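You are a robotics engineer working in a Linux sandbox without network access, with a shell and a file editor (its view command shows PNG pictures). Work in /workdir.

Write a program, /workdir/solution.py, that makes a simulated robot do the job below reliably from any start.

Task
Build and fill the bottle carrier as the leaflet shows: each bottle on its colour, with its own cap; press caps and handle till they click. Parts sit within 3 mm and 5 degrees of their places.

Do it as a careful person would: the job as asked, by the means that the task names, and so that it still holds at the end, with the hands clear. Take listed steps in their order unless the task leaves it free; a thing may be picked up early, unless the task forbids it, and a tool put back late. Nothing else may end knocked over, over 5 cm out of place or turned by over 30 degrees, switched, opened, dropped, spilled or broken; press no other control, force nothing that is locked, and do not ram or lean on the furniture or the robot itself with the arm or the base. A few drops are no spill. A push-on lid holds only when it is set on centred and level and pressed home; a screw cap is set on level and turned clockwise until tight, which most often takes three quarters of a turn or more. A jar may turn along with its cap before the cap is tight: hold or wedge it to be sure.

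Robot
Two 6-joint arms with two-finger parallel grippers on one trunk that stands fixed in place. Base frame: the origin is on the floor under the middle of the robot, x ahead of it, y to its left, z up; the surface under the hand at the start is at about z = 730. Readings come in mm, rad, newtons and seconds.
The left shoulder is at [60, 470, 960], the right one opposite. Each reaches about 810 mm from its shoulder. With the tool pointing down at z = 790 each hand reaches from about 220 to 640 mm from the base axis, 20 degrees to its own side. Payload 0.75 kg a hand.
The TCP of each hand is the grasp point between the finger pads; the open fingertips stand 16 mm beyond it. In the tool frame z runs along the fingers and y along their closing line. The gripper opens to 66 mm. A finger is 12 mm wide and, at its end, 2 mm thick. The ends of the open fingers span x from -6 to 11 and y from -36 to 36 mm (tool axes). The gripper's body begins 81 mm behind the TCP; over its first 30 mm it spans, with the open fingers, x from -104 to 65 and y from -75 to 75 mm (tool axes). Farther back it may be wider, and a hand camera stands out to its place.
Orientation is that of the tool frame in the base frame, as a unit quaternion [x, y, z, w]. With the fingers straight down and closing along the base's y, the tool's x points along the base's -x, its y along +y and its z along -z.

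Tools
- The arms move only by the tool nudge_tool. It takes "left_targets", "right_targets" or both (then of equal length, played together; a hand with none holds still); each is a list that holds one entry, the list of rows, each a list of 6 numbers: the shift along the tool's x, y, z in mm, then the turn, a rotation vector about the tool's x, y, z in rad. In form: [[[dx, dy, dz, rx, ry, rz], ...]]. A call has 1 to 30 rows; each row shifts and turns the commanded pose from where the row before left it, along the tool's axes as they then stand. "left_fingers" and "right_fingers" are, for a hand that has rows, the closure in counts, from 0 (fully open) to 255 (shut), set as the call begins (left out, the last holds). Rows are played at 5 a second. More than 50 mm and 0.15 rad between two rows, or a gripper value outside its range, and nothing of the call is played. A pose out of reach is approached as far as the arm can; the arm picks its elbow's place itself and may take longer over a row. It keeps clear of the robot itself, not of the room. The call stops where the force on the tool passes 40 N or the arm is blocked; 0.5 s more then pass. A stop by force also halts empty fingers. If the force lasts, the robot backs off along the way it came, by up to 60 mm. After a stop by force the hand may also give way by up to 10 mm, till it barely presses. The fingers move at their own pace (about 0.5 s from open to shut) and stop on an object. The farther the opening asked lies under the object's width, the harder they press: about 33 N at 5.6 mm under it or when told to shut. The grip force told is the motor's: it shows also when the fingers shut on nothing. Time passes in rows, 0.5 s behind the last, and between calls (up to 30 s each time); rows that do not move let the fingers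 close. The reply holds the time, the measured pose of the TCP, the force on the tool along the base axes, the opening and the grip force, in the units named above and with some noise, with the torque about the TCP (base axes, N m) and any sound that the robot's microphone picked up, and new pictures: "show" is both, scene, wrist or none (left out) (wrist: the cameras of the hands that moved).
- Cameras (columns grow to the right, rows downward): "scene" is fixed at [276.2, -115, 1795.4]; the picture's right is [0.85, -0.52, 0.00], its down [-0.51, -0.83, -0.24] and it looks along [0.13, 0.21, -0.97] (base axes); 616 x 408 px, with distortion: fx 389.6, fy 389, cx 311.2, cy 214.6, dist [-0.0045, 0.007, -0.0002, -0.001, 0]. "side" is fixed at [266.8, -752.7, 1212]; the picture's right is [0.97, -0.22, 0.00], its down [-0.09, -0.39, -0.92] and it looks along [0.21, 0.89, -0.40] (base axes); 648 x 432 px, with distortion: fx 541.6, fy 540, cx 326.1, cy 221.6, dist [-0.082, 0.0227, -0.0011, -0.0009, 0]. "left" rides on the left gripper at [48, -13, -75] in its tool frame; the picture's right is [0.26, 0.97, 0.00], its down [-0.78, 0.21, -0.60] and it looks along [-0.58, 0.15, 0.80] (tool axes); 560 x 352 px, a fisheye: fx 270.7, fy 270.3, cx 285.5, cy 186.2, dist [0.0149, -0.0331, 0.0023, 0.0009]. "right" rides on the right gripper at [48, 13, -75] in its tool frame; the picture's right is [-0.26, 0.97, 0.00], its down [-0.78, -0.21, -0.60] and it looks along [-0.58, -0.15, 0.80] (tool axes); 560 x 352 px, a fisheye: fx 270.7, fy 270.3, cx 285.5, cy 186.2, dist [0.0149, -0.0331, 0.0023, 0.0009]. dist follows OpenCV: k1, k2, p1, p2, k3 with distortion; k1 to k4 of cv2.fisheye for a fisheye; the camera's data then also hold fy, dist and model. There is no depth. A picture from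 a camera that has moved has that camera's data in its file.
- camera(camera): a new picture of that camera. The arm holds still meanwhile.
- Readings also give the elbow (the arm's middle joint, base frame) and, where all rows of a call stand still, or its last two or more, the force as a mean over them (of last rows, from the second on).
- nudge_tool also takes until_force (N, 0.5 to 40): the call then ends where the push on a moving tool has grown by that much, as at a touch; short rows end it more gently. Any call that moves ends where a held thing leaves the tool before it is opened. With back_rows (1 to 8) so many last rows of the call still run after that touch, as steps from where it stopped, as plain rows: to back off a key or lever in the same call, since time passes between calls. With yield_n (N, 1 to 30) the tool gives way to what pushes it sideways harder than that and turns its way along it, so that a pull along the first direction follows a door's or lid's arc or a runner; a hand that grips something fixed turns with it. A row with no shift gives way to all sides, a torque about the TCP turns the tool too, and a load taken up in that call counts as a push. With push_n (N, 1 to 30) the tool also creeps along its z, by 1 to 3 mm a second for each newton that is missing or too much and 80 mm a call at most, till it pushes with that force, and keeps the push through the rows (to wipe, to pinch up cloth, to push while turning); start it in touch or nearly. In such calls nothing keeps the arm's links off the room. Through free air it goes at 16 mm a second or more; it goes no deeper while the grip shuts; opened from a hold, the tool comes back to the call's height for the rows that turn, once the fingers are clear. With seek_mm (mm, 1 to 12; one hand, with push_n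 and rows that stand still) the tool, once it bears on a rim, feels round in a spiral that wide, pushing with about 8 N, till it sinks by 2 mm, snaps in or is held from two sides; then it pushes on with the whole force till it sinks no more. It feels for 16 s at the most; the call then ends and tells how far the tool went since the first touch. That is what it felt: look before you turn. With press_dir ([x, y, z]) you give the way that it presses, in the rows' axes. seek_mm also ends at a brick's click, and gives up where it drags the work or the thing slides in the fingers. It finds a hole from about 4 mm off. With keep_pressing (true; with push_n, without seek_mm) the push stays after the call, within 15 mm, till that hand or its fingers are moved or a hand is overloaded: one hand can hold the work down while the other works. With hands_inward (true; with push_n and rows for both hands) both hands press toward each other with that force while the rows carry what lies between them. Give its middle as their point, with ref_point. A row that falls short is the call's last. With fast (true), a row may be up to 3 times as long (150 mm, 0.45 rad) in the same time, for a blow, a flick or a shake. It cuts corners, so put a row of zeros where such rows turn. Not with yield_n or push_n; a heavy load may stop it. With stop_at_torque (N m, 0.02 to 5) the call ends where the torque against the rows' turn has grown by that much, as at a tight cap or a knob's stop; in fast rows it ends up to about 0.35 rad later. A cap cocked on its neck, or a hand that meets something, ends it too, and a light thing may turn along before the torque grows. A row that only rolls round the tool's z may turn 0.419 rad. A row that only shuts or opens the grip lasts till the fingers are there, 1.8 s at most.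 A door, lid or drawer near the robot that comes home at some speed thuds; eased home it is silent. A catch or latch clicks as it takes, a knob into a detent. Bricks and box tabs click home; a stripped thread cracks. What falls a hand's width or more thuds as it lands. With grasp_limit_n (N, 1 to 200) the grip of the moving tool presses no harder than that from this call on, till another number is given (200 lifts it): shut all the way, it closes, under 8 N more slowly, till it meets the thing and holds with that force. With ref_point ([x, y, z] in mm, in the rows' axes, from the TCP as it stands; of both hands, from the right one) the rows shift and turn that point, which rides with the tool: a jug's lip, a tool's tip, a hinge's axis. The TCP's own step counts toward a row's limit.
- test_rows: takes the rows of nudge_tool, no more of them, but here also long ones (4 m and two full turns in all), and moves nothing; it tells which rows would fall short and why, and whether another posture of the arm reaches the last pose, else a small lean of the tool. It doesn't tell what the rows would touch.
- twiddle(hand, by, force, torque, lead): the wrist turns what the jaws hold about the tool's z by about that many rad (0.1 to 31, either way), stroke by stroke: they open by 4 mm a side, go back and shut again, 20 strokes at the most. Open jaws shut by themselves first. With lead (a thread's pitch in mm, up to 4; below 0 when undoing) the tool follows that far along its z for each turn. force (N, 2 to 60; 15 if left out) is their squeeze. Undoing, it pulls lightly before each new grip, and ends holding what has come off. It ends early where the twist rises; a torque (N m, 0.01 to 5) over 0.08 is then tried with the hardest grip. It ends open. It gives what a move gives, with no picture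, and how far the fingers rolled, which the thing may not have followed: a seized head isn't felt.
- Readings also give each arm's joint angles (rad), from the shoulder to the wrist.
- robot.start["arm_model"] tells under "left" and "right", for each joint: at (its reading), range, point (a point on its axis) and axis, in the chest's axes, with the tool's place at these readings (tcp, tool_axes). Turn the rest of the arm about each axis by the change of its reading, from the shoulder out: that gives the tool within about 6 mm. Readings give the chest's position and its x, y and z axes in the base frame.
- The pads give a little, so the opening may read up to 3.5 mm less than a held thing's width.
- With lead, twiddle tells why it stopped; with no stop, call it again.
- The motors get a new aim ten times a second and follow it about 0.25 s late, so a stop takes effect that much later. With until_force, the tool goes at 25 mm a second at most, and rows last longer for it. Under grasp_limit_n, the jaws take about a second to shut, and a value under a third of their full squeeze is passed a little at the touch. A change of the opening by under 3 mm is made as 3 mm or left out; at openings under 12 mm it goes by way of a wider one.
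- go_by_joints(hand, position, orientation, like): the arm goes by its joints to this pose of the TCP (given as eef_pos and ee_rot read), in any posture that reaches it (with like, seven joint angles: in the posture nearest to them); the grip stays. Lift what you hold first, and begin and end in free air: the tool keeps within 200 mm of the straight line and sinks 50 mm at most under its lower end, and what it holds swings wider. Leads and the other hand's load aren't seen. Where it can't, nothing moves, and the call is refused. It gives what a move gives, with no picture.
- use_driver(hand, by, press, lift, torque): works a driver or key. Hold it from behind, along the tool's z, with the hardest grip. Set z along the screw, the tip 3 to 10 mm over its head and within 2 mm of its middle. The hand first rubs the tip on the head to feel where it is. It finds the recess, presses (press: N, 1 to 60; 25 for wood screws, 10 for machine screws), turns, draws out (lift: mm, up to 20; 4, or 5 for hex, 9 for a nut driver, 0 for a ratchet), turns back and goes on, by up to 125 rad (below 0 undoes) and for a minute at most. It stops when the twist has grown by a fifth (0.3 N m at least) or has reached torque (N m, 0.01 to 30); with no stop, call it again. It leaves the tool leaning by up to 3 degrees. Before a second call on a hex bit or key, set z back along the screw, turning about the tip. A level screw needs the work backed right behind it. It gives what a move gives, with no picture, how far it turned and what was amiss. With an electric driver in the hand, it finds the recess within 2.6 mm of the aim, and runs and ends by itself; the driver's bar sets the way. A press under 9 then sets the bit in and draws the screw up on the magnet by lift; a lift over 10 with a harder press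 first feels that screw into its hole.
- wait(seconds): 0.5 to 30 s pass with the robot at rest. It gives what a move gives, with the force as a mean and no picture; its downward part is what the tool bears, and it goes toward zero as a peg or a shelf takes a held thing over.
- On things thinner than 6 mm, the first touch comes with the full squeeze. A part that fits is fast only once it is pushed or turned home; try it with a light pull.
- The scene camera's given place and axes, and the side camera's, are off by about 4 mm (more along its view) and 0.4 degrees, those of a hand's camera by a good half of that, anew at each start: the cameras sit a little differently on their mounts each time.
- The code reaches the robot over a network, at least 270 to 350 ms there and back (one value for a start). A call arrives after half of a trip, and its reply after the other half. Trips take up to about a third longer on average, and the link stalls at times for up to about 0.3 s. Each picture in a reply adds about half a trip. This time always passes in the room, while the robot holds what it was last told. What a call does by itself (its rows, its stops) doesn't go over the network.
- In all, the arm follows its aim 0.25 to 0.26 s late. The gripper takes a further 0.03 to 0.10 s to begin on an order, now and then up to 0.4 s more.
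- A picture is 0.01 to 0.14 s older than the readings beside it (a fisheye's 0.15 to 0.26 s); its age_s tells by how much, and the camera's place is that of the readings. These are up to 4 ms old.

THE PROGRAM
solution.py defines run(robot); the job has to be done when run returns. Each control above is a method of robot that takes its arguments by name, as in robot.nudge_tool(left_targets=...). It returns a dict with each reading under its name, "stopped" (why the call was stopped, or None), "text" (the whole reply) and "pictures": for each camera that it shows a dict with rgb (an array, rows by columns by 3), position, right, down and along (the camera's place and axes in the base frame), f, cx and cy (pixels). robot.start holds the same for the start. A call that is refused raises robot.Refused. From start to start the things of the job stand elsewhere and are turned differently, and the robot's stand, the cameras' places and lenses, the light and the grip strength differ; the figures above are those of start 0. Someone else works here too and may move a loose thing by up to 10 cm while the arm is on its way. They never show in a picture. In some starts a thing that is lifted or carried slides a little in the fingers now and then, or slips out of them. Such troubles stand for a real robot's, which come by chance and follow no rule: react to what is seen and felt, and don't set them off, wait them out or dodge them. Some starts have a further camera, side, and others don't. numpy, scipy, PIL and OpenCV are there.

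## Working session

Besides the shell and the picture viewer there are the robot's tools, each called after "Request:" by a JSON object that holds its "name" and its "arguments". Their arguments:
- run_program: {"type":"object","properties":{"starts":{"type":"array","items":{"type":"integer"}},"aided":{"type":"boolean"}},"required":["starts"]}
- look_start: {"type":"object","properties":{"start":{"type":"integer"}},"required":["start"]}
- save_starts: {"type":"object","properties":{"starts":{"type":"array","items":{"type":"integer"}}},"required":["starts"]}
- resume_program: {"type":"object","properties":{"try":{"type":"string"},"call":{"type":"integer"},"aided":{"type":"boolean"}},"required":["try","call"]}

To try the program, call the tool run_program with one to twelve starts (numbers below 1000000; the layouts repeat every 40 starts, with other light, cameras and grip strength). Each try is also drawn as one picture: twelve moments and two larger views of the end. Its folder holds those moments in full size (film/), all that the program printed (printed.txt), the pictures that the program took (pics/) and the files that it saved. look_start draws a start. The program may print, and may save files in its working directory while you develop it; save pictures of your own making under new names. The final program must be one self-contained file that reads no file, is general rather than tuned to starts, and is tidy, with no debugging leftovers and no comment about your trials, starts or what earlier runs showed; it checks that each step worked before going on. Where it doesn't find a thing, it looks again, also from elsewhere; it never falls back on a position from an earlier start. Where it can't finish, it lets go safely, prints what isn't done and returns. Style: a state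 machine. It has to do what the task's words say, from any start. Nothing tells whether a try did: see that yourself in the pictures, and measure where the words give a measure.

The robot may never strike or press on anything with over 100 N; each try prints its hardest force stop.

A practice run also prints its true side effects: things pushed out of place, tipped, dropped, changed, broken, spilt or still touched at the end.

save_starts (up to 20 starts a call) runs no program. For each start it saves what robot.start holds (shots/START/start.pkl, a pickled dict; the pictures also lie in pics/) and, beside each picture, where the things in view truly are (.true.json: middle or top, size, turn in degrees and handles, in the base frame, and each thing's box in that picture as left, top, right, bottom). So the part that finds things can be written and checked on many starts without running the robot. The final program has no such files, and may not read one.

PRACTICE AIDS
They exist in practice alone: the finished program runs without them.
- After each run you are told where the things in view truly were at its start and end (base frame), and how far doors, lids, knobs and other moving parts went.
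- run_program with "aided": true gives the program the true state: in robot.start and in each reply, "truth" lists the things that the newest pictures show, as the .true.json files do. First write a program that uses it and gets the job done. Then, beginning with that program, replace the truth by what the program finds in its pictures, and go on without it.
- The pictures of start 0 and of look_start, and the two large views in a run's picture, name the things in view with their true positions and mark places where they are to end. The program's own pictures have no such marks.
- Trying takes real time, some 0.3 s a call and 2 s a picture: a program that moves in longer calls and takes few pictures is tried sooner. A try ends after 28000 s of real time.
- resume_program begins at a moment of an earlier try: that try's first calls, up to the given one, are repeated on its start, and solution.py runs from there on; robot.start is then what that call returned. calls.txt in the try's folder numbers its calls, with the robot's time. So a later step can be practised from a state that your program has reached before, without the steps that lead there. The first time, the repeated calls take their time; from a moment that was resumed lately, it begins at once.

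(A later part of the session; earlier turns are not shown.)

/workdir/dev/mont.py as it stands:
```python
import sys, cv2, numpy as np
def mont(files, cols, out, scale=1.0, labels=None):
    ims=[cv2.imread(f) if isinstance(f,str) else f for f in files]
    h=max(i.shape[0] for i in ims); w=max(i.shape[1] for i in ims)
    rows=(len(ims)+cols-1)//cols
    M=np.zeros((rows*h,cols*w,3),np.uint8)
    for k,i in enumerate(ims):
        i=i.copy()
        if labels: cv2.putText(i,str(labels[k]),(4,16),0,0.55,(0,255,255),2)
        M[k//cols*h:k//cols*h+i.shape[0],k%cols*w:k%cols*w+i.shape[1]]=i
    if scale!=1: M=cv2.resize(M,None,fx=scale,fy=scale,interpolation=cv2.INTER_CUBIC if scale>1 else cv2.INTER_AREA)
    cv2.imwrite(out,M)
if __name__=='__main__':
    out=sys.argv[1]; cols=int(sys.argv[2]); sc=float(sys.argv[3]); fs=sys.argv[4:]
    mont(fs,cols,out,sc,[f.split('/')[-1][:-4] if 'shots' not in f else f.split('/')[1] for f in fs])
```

View /workdir/view/a.png

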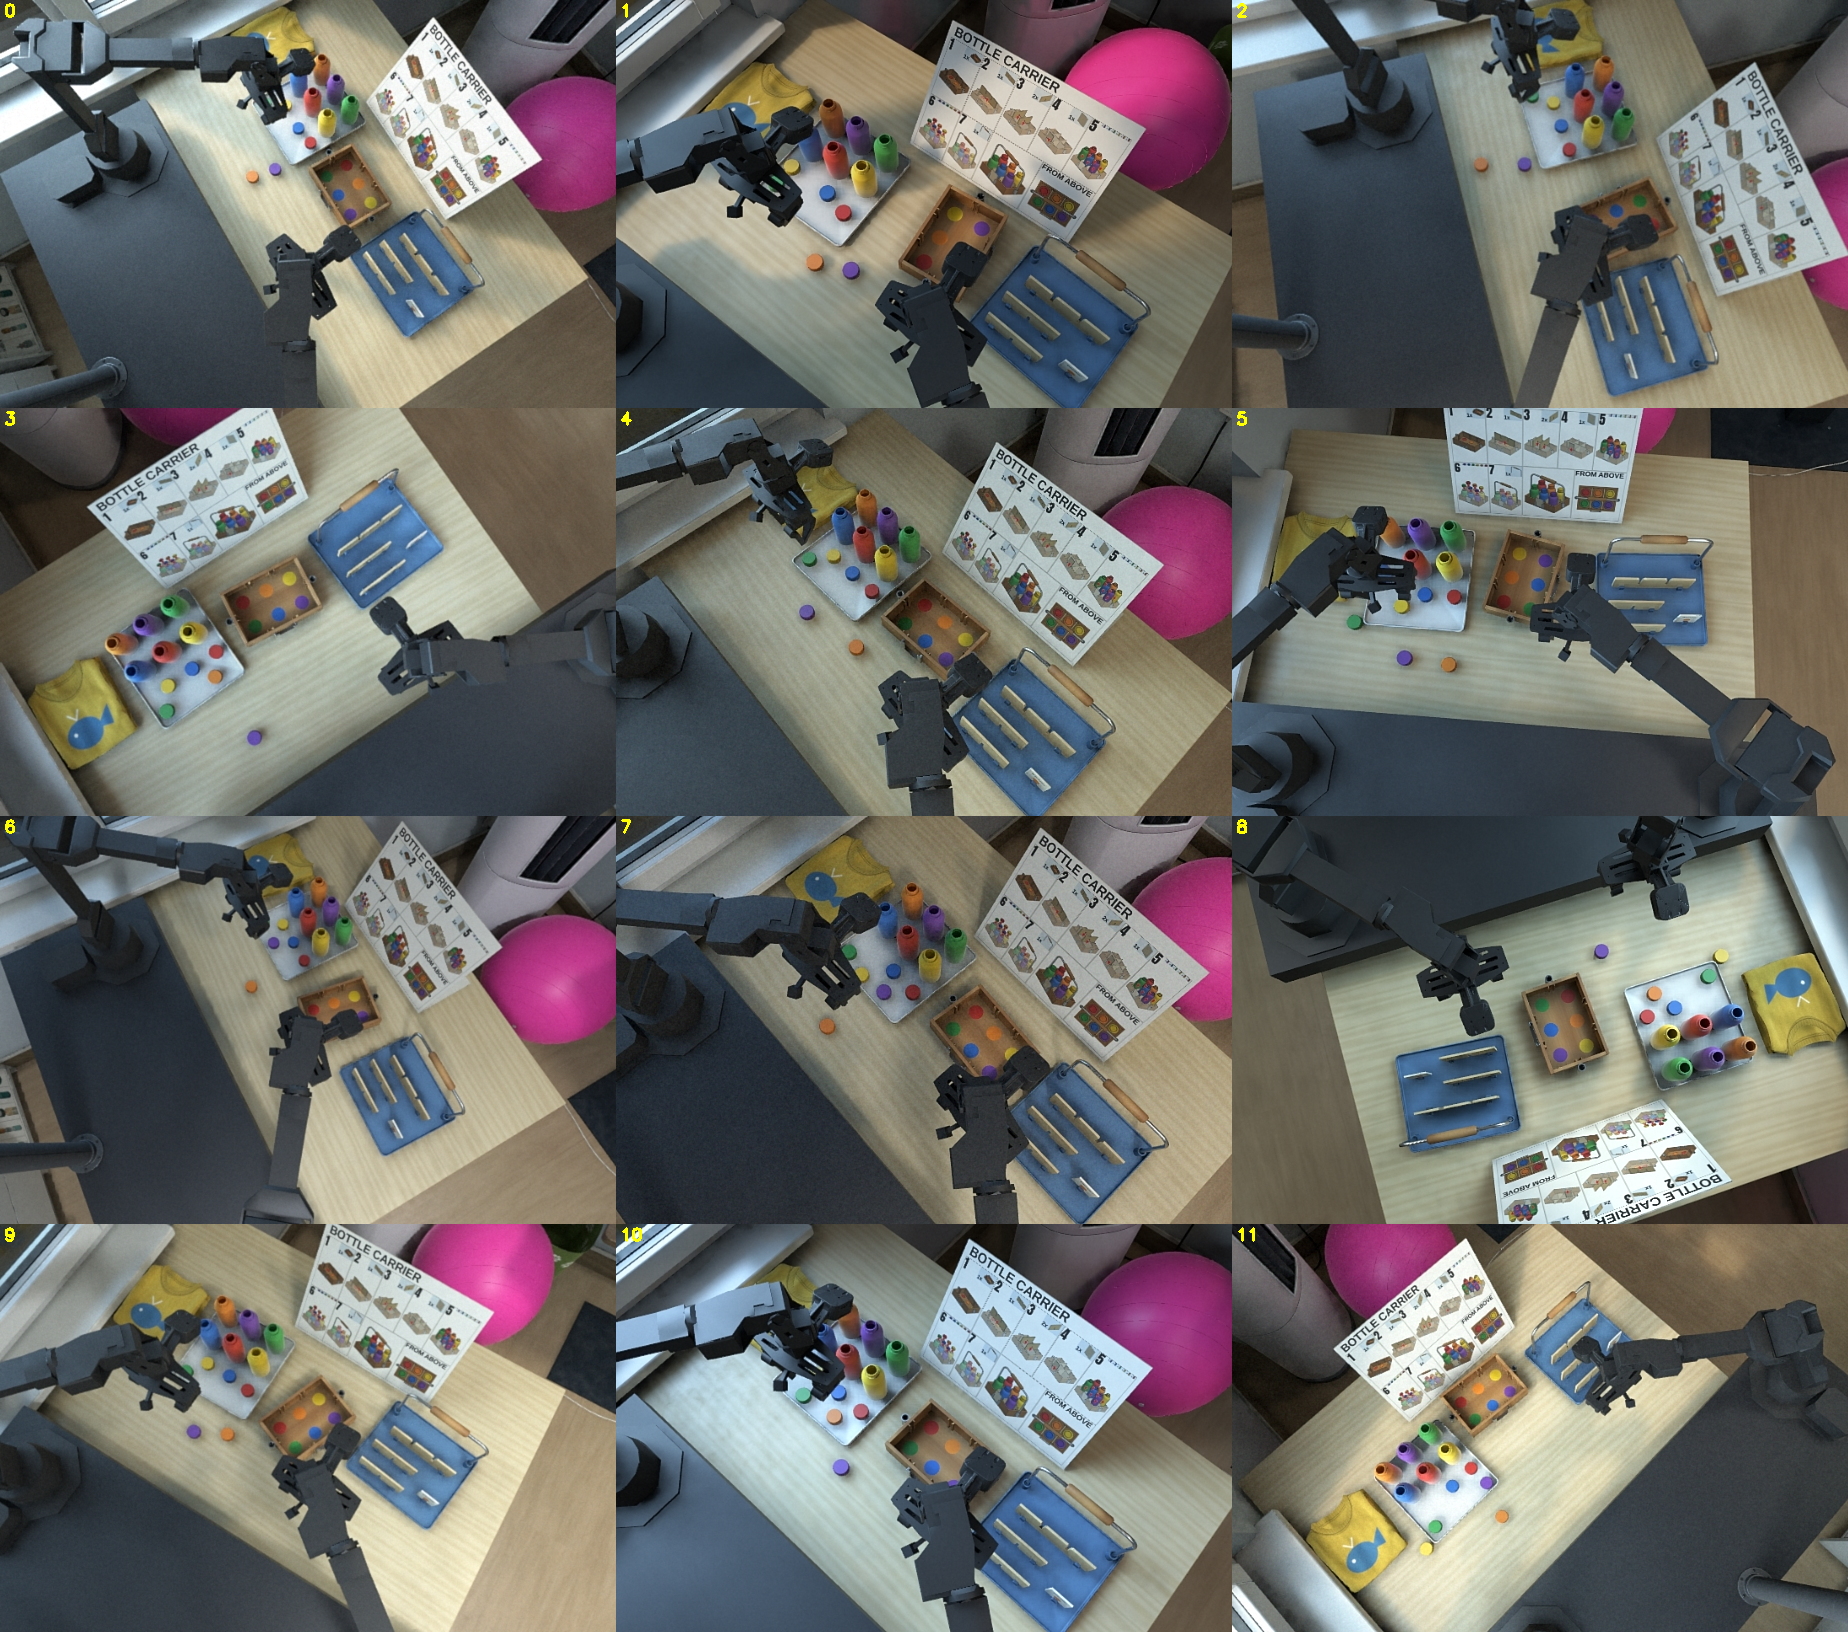

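View /workdir/view/b.png

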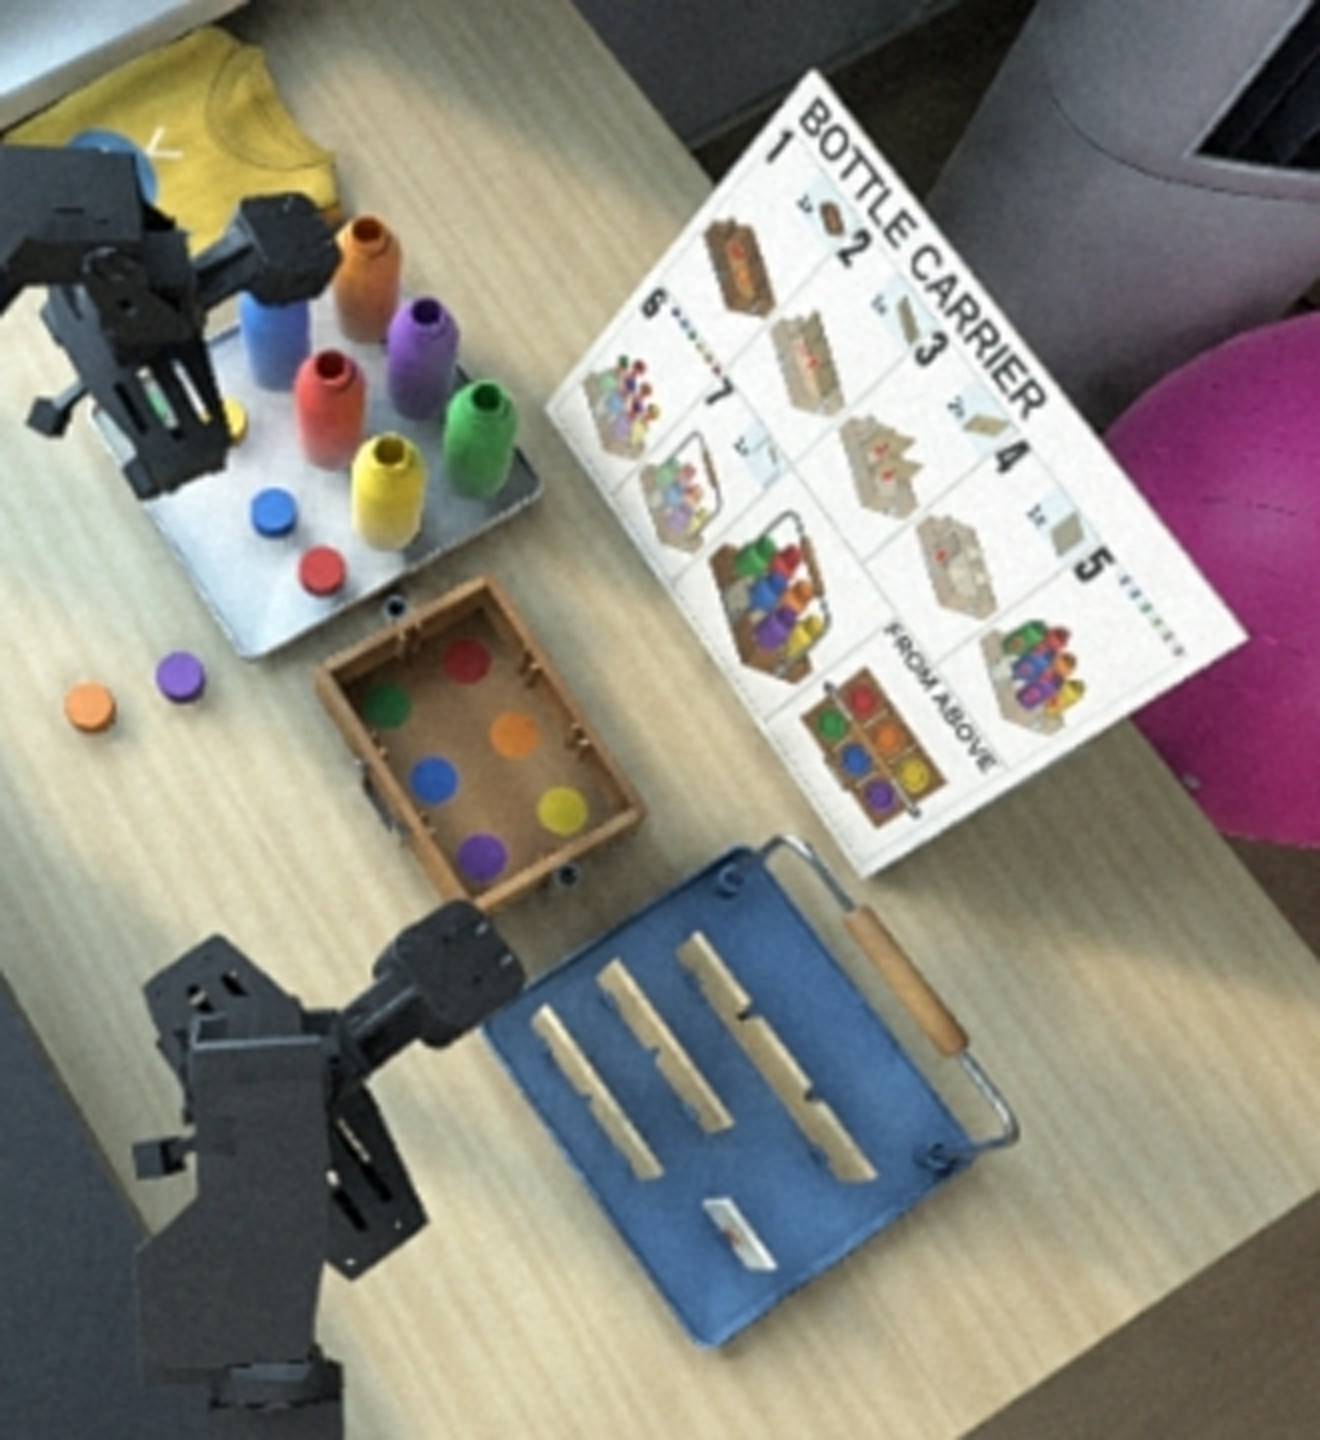

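View /workdir/view/c.png

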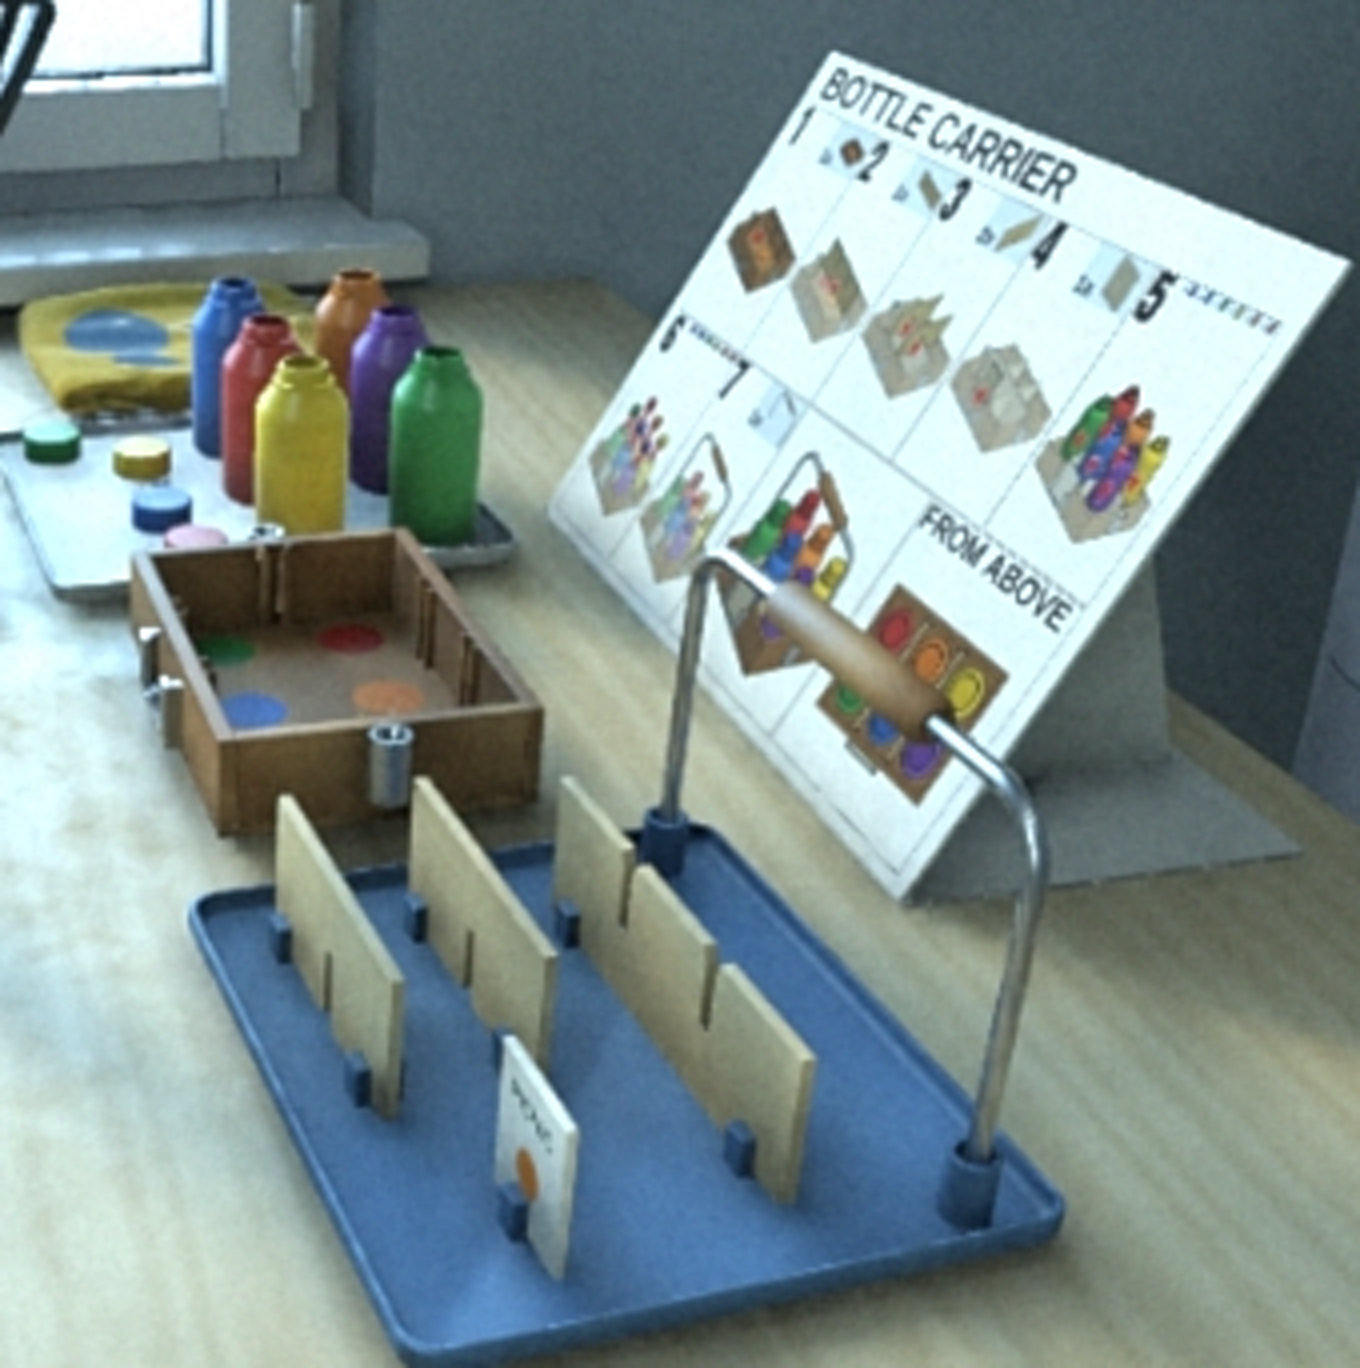

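```bash
cd /workdir; python3 - <<'E'
import json,glob,pickle,numpy as np
from collections import defaultdict
names=defaultdict(int)
for s in range(40):
    T={}
    for f in glob.glob(f'shots/{s}/pics/*.true.json'):
        for t in json.load(open(f))['things']:
            T[(t['name'],tuple(t['centre']))]=t
    d=pickle.load(open(f'shots/{s}/start.pkl','rb'))
    def g(n): return [ (*[int(x) for x in t['centre'][:2]],int(t['yaw'])) for k,t in T.items() if n in k[0]]
    for k in T: names[k[0]]+=1
    print(s,'B',g('base'),'L',g('long'),'P',g('plate'),'red',g('red juice b'),'caps',[c[:2] for c in g('cap')], 'side' in d['pictures'], [t['foot_top_z'][0] for k,t in T.items() if 'base' in k[0]])
print(dict(names))
E
python3 dev/mont.py view/a.png 4 0.75 shots/{12..39}/pics/000_scene.png
```

```text
0 B [(528, 112, -91)] L [(578, -170, -88)] P [(496, -250, -88)] red [(575, 375, -90)] caps [(513, 287), (319, 287), (513, 427), (465, 463), (507, 345)] True [730.0]
1 B [(578, 63, 5)] L [(584, -193, -96)] P [(491, -262, -96)] red [(575, 375, -90)] caps [(497, 299), (377, 278), (517, 463), (465, 463), (513, 357)] True [730.0]
2 B [(530, 72, -173)] L [(521, -169, -91)] P [(435, -246, -91)] red [(525, 375, -90)] caps [(463, 287), (239, 312), (463, 427), (415, 463), (463, 357)] True [730.0]
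3 B [(558, 110, -96)] L [(574, -182, -87)] P [(493, -264, -87)] red [(593, 379, -88)] caps [(535, 289), (485, 323), (529, 429), (480, 463), (532, 359)] True [730.0]
4 B [(562, 120, -86)] L [(571, -178, -89)] P [(487, -257, -89)] red [(583, 388, -88)] caps [(525, 297), (407, 212), (519, 437), (469, 471), (522, 367)] True [730.0]
5 B [(518, 18, -12)] L [(528, -281, -87)] P [(448, -365, -87)] red [(525, 275, -90)] caps [(463, 187), (300, 181), (430, 309), (384, 416), (463, 257)] True [730.0]
6 B [(521, 40, -9)] L [(576, -239, -92)] P [(488, -313, -92)] red [(575, 325, -90)] caps [(513, 237), (335, 239), (513, 377), (465, 413), (513, 307)] True [730.0]
7 B [(508, -3, -95)] L [(530, -285, -90)] P [(445, -363, -90)] red [(539, 275, -92)] caps [(474, 189), (278, 260), (415, 302), (431, 367), (476, 259)] True [730.0]
8 B [(470, -12, 2)] L [(575, -298, -96)] P [(482, -367, -96)] red [(575, 275, -90)] caps [(513, 187), (465, 223), (426, 413), (465, 363), (513, 257)] True [730.0]
9 B [(509, 10, -21)] L [(585, -274, -98)] P [(490, -339, -98)] red [(575, 275, -90)] caps [(504, 194), (377, 175), (513, 327), (465, 363), (513, 257)] True [730.0]
10 B [(512, 53, -92)] L [(528, -232, -91)] P [(441, -308, -91)] red [(537, 345, -90)] caps [(475, 257), (427, 293), (475, 397), (418, 382), (475, 327)] True [730.0]
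11 B [(634, 115, -95)] L [(572, -185, -90)] P [(486, -263, -90)] red [(575, 375, -90)] caps [(513, 287), (358, 319), (440, 519), (465, 463), (513, 357)] True [730.0]
12 B [(496, -13, 2)] L [(583, -297, -95)] P [(492, -367, -95)] red [(575, 275, -90)] caps [(513, 187), (384, 135), (513, 327), (429, 424), (456, 356)] True [730.0]
13 B [(509, 8, -71)] L [(515, -290, -93)] P [(425, -363, -93)] red [(539, 294, -91)] caps [(476, 207), (285, 212), (478, 347), (430, 383), (454, 278)] True [730.0]
14 B [(511, 8, -15)] L [(576, -277, -85)] P [(498, -362, -85)] red [(575, 275, -90)] caps [(513, 187), (372, 190), (428, 414), (453, 353), (513, 257)] True [730.0]
15 B [(494, 21, 175)] L [(586, -261, -91)] P [(499, -337, -91)] red [(587, 279, -92)] caps [(522, 192), (367, 178), (526, 332), (479, 370), (524, 262)] True [730.0]
16 B [(461, 15, 26)] L [(588, -301, -96)] P [(495, -369, -96)] red [(580, 292, -87)] caps [(523, 201), (455, 294), (515, 341), (465, 374), (519, 271)] True [730.0]
17 B [(490, 109, 144)] L [(580, -185, -90)] P [(495, -263, -90)] red [(577, 382, -91)] caps [(513, 296), (466, 333), (516, 436), (469, 473), (514, 366)] True [730.0]
18 B [(559, 108, -95)] L [(580, -185, -90)] P [(495, -263, -90)] red [(576, 383, -90)] caps [(515, 295), (369, 325), (514, 435), (466, 471), (514, 365)] True [730.0]
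19 B [(577, 72, -166)] L [(580, -185, -90)] P [(495, -263, -90)] red [(575, 375, -90)] caps [(513, 287), (467, 235), (513, 427), (462, 430), (513, 357)] True [730.0]
20 B [(538, 132, 176)] L [(569, -185, -90)] P [(484, -264, -90)] red [(584, 394, -87)] caps [(526, 303), (331, 291), (519, 443), (470, 477), (523, 373)] True [730.0]
21 B [(550, 7, -89)] L [(569, -291, -97)] P [(475, -357, -97)] red [(588, 285, -96)] caps [(517, 203), (330, 287), (531, 343), (477, 333), (524, 273)] True [730.0]
22 B [(520, -7, 140)] L [(580, -285, -90)] P [(495, -363, -90)] red [(588, 277, -94)] caps [(520, 194), (475, 234), (530, 334), (485, 373), (525, 264)] True [730.0]
23 B [(497, 48, -159)] L [(535, -244, -97)] P [(441, -311, -97)] red [(525, 325, -90)] caps [(463, 237), (306, 311), (428, 401), (382, 475), (463, 307)] True [730.0]
24 B [(463, 98, 162)] L [(585, -189, -93)] P [(496, -263, -93)] red [(575, 375, -90)] caps [(513, 287), (321, 320), (513, 427), (424, 523), (513, 357)] True [730.0]
25 B [(486, -3, 160)] L [(532, -268, -90)] P [(446, -345, -90)] red [(525, 275, -90)] caps [(463, 187), (405, 195), (463, 327), (415, 363), (463, 257)] True [730.0]
26 B [(566, 88, 0)] L [(575, -183, -106)] P [(472, -234, -106)] red [(579, 367, -90)] caps [(443, 525), (469, 314), (517, 419), (469, 454), (517, 349)] True [730.0]
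27 B [(470, -5, -165)] L [(526, -262, -89)] P [(442, -341, -89)] red [(525, 275, -90)] caps [(463, 187), (414, 198), (372, 422), (415, 363), (463, 257)] True [730.0]
28 B [(514, -5, 7)] L [(588, -283, -93)] P [(499, -357, -93)] red [(575, 275, -90)] caps [(498, 190), (374, 147), (497, 429), (495, 335), (513, 257)] True [730.0]
29 B [(558, 5, -162)] L [(569, -284, -92)] P [(481, -359, -92)] red [(580, 275, -91)] caps [(516, 188), (328, 202), (520, 328), (472, 365), (518, 258)] True [730.0]
30 B [(536, -43, 169)] L [(530, -285, -90)] P [(445, -363, -90)] red [(543, 277, -90)] caps [(482, 189), (347, 145), (481, 329), (432, 364), (481, 259)] True [730.0]
31 B [(512, 22, 171)] L [(521, -285, -91)] P [(434, -362, -91)] red [(545, 294, -88)] caps [(487, 204), (300, 151), (482, 344), (423, 354), (484, 274)] True [730.0]
32 B [(541, 59, 84)] L [(571, -230, -96)] P [(478, -298, -96)] red [(575, 325, -90)] caps [(464, 353), (384, 309), (513, 377), (465, 413), (513, 307)] True [730.0]
33 B [(523, -1, -22)] L [(574, -273, -84)] P [(499, -360, -84)] red [(575, 275, -90)] caps [(513, 187), (335, 229), (513, 327), (437, 415), (513, 257)] True [730.0]
34 B [(532, 96, -99)] L [(580, -185, -90)] P [(495, -263, -90)] red [(575, 375, -90)] caps [(513, 287), (341, 256), (513, 427), (465, 463), (513, 357)] True [730.0]
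35 B [(544, 128, 92)] L [(589, -167, -93)] P [(500, -241, -93)] red [(586, 393, -87)] caps [(528, 302), (368, 369), (521, 442), (472, 476), (525, 372)] True [730.0]
36 B [(501, 101, 85)] L [(582, -188, -94)] P [(492, -261, -94)] red [(577, 394, -90)] caps [(516, 306), (300, 316), (515, 446), (467, 482), (515, 376)] True [730.0]
37 B [(489, 30, -13)] L [(570, -258, -87)] P [(490, -341, -87)] red [(586, 288, -93)] caps [(520, 203), (364, 186), (527, 343), (469, 364), (524, 273)] True [730.0]
38 B [(422, -4, -140)] L [(530, -285, -90)] P [(445, -363, -90)] red [(525, 275, -90)] caps [(437, 226), (264, 263), (463, 327), (415, 363), (402, 303)] True [730.0]
39 B [(465, 111, 2)] L [(539, -197, -95)] P [(447, -267, -95)] red [(525, 375, -90)] caps [(463, 287), (299, 214), (439, 413), (415, 463), (463, 357)] True [730.0]
{'plywood carrier base': 40, 'long divider': 40, 'short divider': 80, 'picnic name plate': 40, 'red juice bottle': 40, 'orange juice bottle': 40, 'yellow juice bottle': 40, 'green juice bottle': 40, 'blue juice bottle': 40, 'purple juice bottle': 40, 'red juice cap': 40, 'orange juice cap': 40, 'yellow juice cap': 40, 'green juice cap': 40, 'blue juice cap': 40}
```

View /workdir/view/a.png

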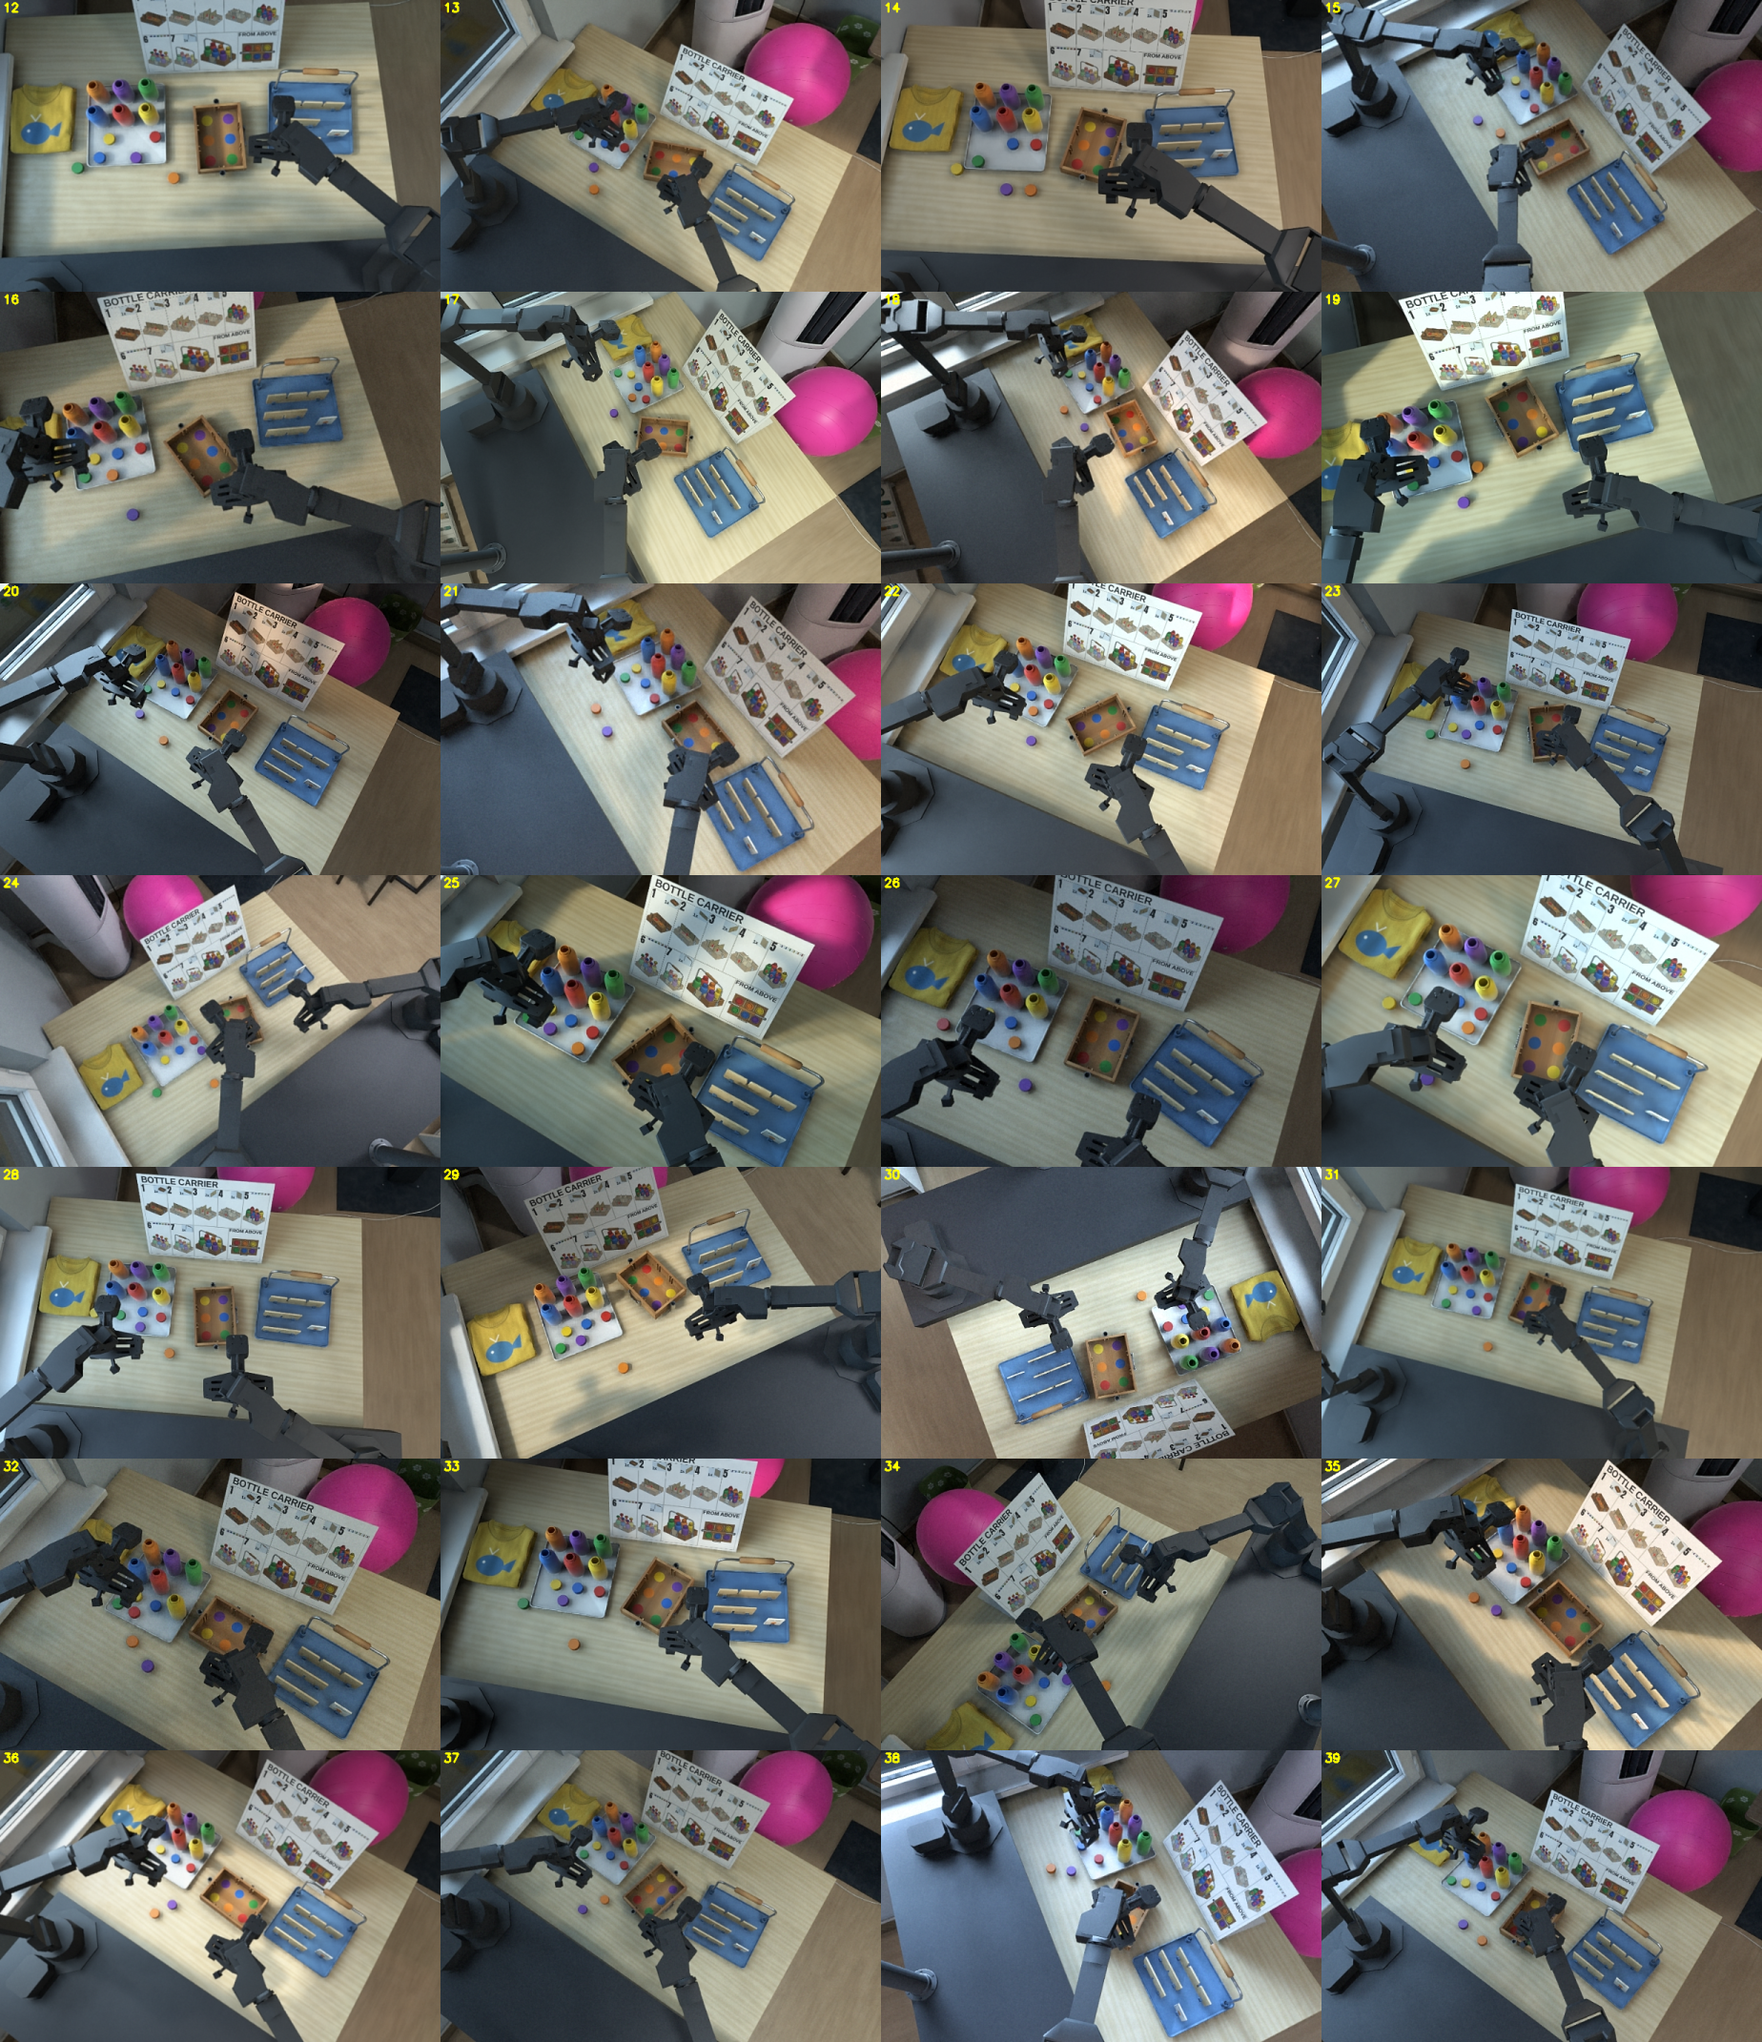

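```bash
cd /workdir; cat > dev/exp_base.py <<'E'
import numpy as np, pickle, os, time, sys
from scipy.spatial.transform import Rotation as Rot
LOG=[]
def down(yaw=0.,pitch=0.,roll=0.):
    return Rot.from_euler('z',yaw,degrees=True).as_matrix()@np.diag([-1.,1,-1])@Rot.from_euler('yx',[pitch,roll],degrees=True).as_matrix()
class R:
    def __init__(s,robot):
        s.r=robot; s.last=dict(robot.start); s.cmd={h:s.pose(h) for h in('left','right')}
        LOG.append(('start',None,robot.start,dict(s.cmd)))
    def pose(s,h):
        return np.array(s.last[h+'_eef_pos'],float),Rot.from_quat(s.last[h+'_ee_rot']).as_matrix()
    def call(s,name,**k):
        r=getattr(s.r,name)(**k); s.last.update(r); LOG.append((name,k,r,dict(s.cmd))); return r
    def rows(s,h,p,Rm,step=40.,astep=.12):
        p0,R0=s.cmd[h]; rv=Rot.from_matrix(R0.T@Rm).as_rotvec()
        n=int(max(1,np.ceil(np.linalg.norm(p-p0)/step),np.ceil(np.linalg.norm(rv)/astep)))
        out=[]
        for i in range(n):
            Ri=R0@Rot.from_rotvec(rv*i/n).as_matrix()
            out.append([*(Ri.T@(p-p0)/n),*(rv/n)])
        return [[float(x) for x in r] for r in out]
    def move(s,h,p,Rm=None,step=40.,hold=0,**k):
        p=np.array(p,float); Rm=s.cmd[h][1] if Rm is None else Rm
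        rows=s.rows(h,p,Rm,step)+[[0]*6]*hold; s.cmd[h]=(p,Rm)
        if 'fingers' in k: k[h+'_fingers']=k.pop('fingers')
        r=s.call('nudge_tool',**{h+'_targets':[rows]},**k)
        q,Q=s.pose(h)
        print(len(LOG)-1,h,'t',r['time_s'],'cmd',p.round(1),'err',(q-p).round(1),np.degrees(Rot.from_matrix(Q@Rm.T).as_rotvec()).round(1),'F',r[h+'_force'],'w',r[h+'_grip_width'],r['stopped'])
        return r
    def cam(s,c): return s.call('camera',camera=c)
def save():
    pickle.dump(LOG,open('log.pkl','wb'))
E
cat dev/exp_base.py > solution.py; cat >> solution.py <<'E'
def run(robot):
    try:
        print(os.getcwd(), os.listdir('.'), dir(robot))
        r=R(robot)
        x=r.move('left',[350,400,1050],down(0)); print(x['text'])
        x=r.move('right',[480,60,1000],down(0,-20),show='wrist'); print(x['text']); print(x.keys())
        x=r.cam('scene'); print(x['text']); print(x.keys()); print(x.get('truth'))
        r.move('right',[580,20,980],down(0,-20),show='wrist')
        r.move('right',[580,140,980],down(0,-20),show='wrist')
        r.move('right',[430,112,900],down(0),show='wrist')
        r.move('right',[460,112,840],down(0),show='wrist')
        r.move('right',[400,112,800],down(0,-10),show='wrist')
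        r.move('right',[430,112,900],down(0))
        r.move('right',[528,0,900],down(90),show='wrist')
        r.move('right',[528,20,850],down(90),show='wrist')
        r.move('right',[430,-170,900],down(0),show='wrist')
        r.move('right',[430,-250,830],down(0,-10),show='wrist')
        r.move('right',[430,-250,900],down(0,-10),show='wrist',fingers=255,hold=3)
    finally: save()
E
```

```text
(no output)
```

Request:
{"name": "run_program", "arguments": {"starts": [0], "aided": true}}

```text
start 0: the program ran to its end; ended at 26 s after 14 calls; force stops 0; side effects: none; picture: runs/003_start0/film.png
truly, at the start (base frame, mm): plywood carrier base middle [528.0, 112.0, 755.0], turned -91.0 degrees; long divider middle [578.0, -170.0, 766.0], turned -88.0 degrees; short divider middle [522.0, -127.0, 766.0], turned -88.0 degrees; short divider middle [467.0, -128.0, 766.0], turned -88.0 degrees; picnic name plate middle [496.0, -250.0, 765.0], turned -88.0 degrees; red juice bottle middle [575.0, 375.0, 789.0], turned -90.0 degrees; orange juice bottle middle [652.0, 451.0, 789.0], turned -90.0 degrees; yellow juice bottle middle [575.0, 299.0, 789.0], turned -90.0 degrees; green juice bottle middle [652.0, 299.0, 789.0], turned -90.0 degrees; blue juice bottle middle [575.0, 451.0, 789.0], turned -90.0 degrees; purple juice bottle middle [652.0, 375.0, 789.0], turned -90.0 degrees; red juice cap middle [513.0, 287.0, 744.0], turned -90.0 degrees; orange juice cap middle [319.0, 287.0, 738.0], turned -78.0 degrees; yellow juice cap middle [513.0, 427.0, 744.0], turned -90.0 degrees; green juice cap middle [465.0, 463.0, 744.0], turned -90.0 degrees; blue juice cap middle [507.0, 345.0, 744.0], turned -23.0 degrees
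truly, at the end (base frame, mm): plywood carrier base middle [528.0, 112.0, 755.0], turned -91.0 degrees; long divider middle [578.0, -170.0, 766.0], turned -88.0 degrees; short divider middle [522.0, -127.0, 766.0], turned -88.0 degrees; short divider middle [467.0, -128.0, 766.0], turned -88.0 degrees; picnic name plate middle [496.0, -250.0, 765.0], turned -88.0 degrees; red juice bottle middle [575.0, 375.0, 789.0], turned -90.0 degrees; orange juice bottle middle [652.0, 451.0, 789.0], turned -90.0 degrees; yellow juice bottle middle [575.0, 299.0, 789.0], turned -90.0 degrees; green juice bottle middle [652.0, 299.0, 789.0], turned -90.0 degrees; blue juice bottle middle [575.0, 451.0, 789.0], turned -90.0 degrees; purple juice bottle middle [652.0, 375.0, 789.0], turned -90.0 degrees; red juice cap middle [513.0, 287.0, 744.0], turned -90.0 degrees; orange juice cap middle [319.0, 287.0, 738.0], turned -78.0 degrees; yellow juice cap middle [513.0, 427.0, 744.0], turned -90.0 degrees; green juice cap middle [465.0, 463.0, 744.0], turned -90.0 degrees; blue juice cap middle [507.0, 345.0, 744.0], turned -23.0 degrees
.0, 789.0], 'size': [50.0, 50.0, 106.0], 'yaw': -90.0, 'tilt': 0, 'foot_top_z': [736.0, 842.0]}, {'name': 'green juice bottle', 'centre': [652.0, 299.0, 789.0], 'size': [50.0, 50.0, 106.0], 'yaw': -90.0, 'tilt': 0, 'foot_top_z': [736.0, 842.0]}, {'name': 'blue juice bottle', 'centre': [575.0, 451.0, 789.0], 'size': [50.0, 50.0, 106.0], 'yaw': -90.0, 'tilt': 0, 'foot_top_z': [736.0, 842.0]}, {'name': 'purple juice bottle', 'centre': [652.0, 375.0, 789.0], 'size': [50.0, 50.0, 106.0], 'yaw': -90.0, 'tilt': 0, 'foot_top_z': [736.0, 842.0]}, {'name': 'red juice cap', 'centre': [513.0, 287.0, 744.0], 'size': [35.0, 35.0, 16.0], 'yaw': -90.0, 'tilt': 0, 'foot_top_z':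 [736.0, 752.0]}, {'name': 'orange juice cap', 'centre': [319.0, 287.0, 738.0], 'size': [35.0, 35.0, 16.0], 'yaw': -78.0, 'tilt': 0, 'foot_top_z': [730.0, 746.0]}, {'name': 'yellow juice cap', 'centre': [513.0, 427.0, 744.0], 'size': [35.0, 35.0, 16.0], 'yaw': -90.0, 'tilt': 0, 'foot_top_z': [736.0, 752.0]}, {'name': 'green juice cap', 'centre': [465.0, 463.0, 744.0], 'size': [35.0, 35.0, 16.0], 'yaw': -90.0, 'tilt': 0, 'foot_top_z': [736.0, 752.0]}, {'name': 'blue juice cap', 'centre': [507.0, 345.0, 744.0], 'size': [35.0, 35.0, 16.0], 'yaw': -23.0, 'tilt': 0, 'foot_top_z': [736.0, 752.0]}]
4 right t 4.8 cmd [580.  20. 980.] err [-150.3  -51.5   23.9] [-0.5 11.2 -0.7] F [-1.0, -1.5, 1.3] w 66.0 None
5 right t 6.1 cmd [580. 140. 980.] err [-151.8 -169.4   22.9] [-0.4 11.1 -0.3] F [-0.5, -1.0, 1.8] w 66.0 None
6 right t 8.3 cmd [430. 112. 900.] err [-163.2 -168.6   43.8] [-1.  10.9  0.2] F [1.8, 4.3, -0.6] w 66.0 None
7 right t 9.7 cmd [460. 112. 840.] err [-177.3 -169.    51. ] [ 0.1 10.4  0.2] F [0.7, 0.3, 1.8] w 66.0 None
8 right t 11.2 cmd [400. 112. 800.] err [-185.5 -171.3   50.5] [-0.9 11.1  0.3] F [2.3, 5.3, 0.4] w 66.0 None
9 right t 12.8 cmd [430. 112. 900.] err [-164.3 -172.4   48.2] [-0.2 10.3 -0.2] F [-1.9, -2.3, -0.8] w 66.0 None
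10 right t 16.4 cmd [528.   0. 900.] err [-167.6 -169.1   26.1] [-0.4 11.8  0.1] F [3.7, 4.5, -0.6] w 66.0 None
11 right t 17.8 cmd [528.  20. 850.] err [-176.1 -169.2   38.3] [ 0.3 10.4  0.5] F [0.5, -0.5, 1.1] w 66.0 None
12 right t 21.6 cmd [ 430. -170.  900.] err [-164.6 -167.2   51.4] [ 0.3 11.   0.3] F [2.9, 1.0, -0.2] w 66.0 None
13 right t 23.3 cmd [ 430. -250.  830.] err [-177.5 -167.4   53.6] [ 0.7 11.1 -0.2] F [3.0, 0.6, -0.5] w 66.0 None
14 right t 25.2 cmd [ 430. -250.  900.] err [-167.2 -171.7   46.2] [ 0.6 11.3  0.2] F [0.4, 1.8, -3.8] w 0.0 None
```

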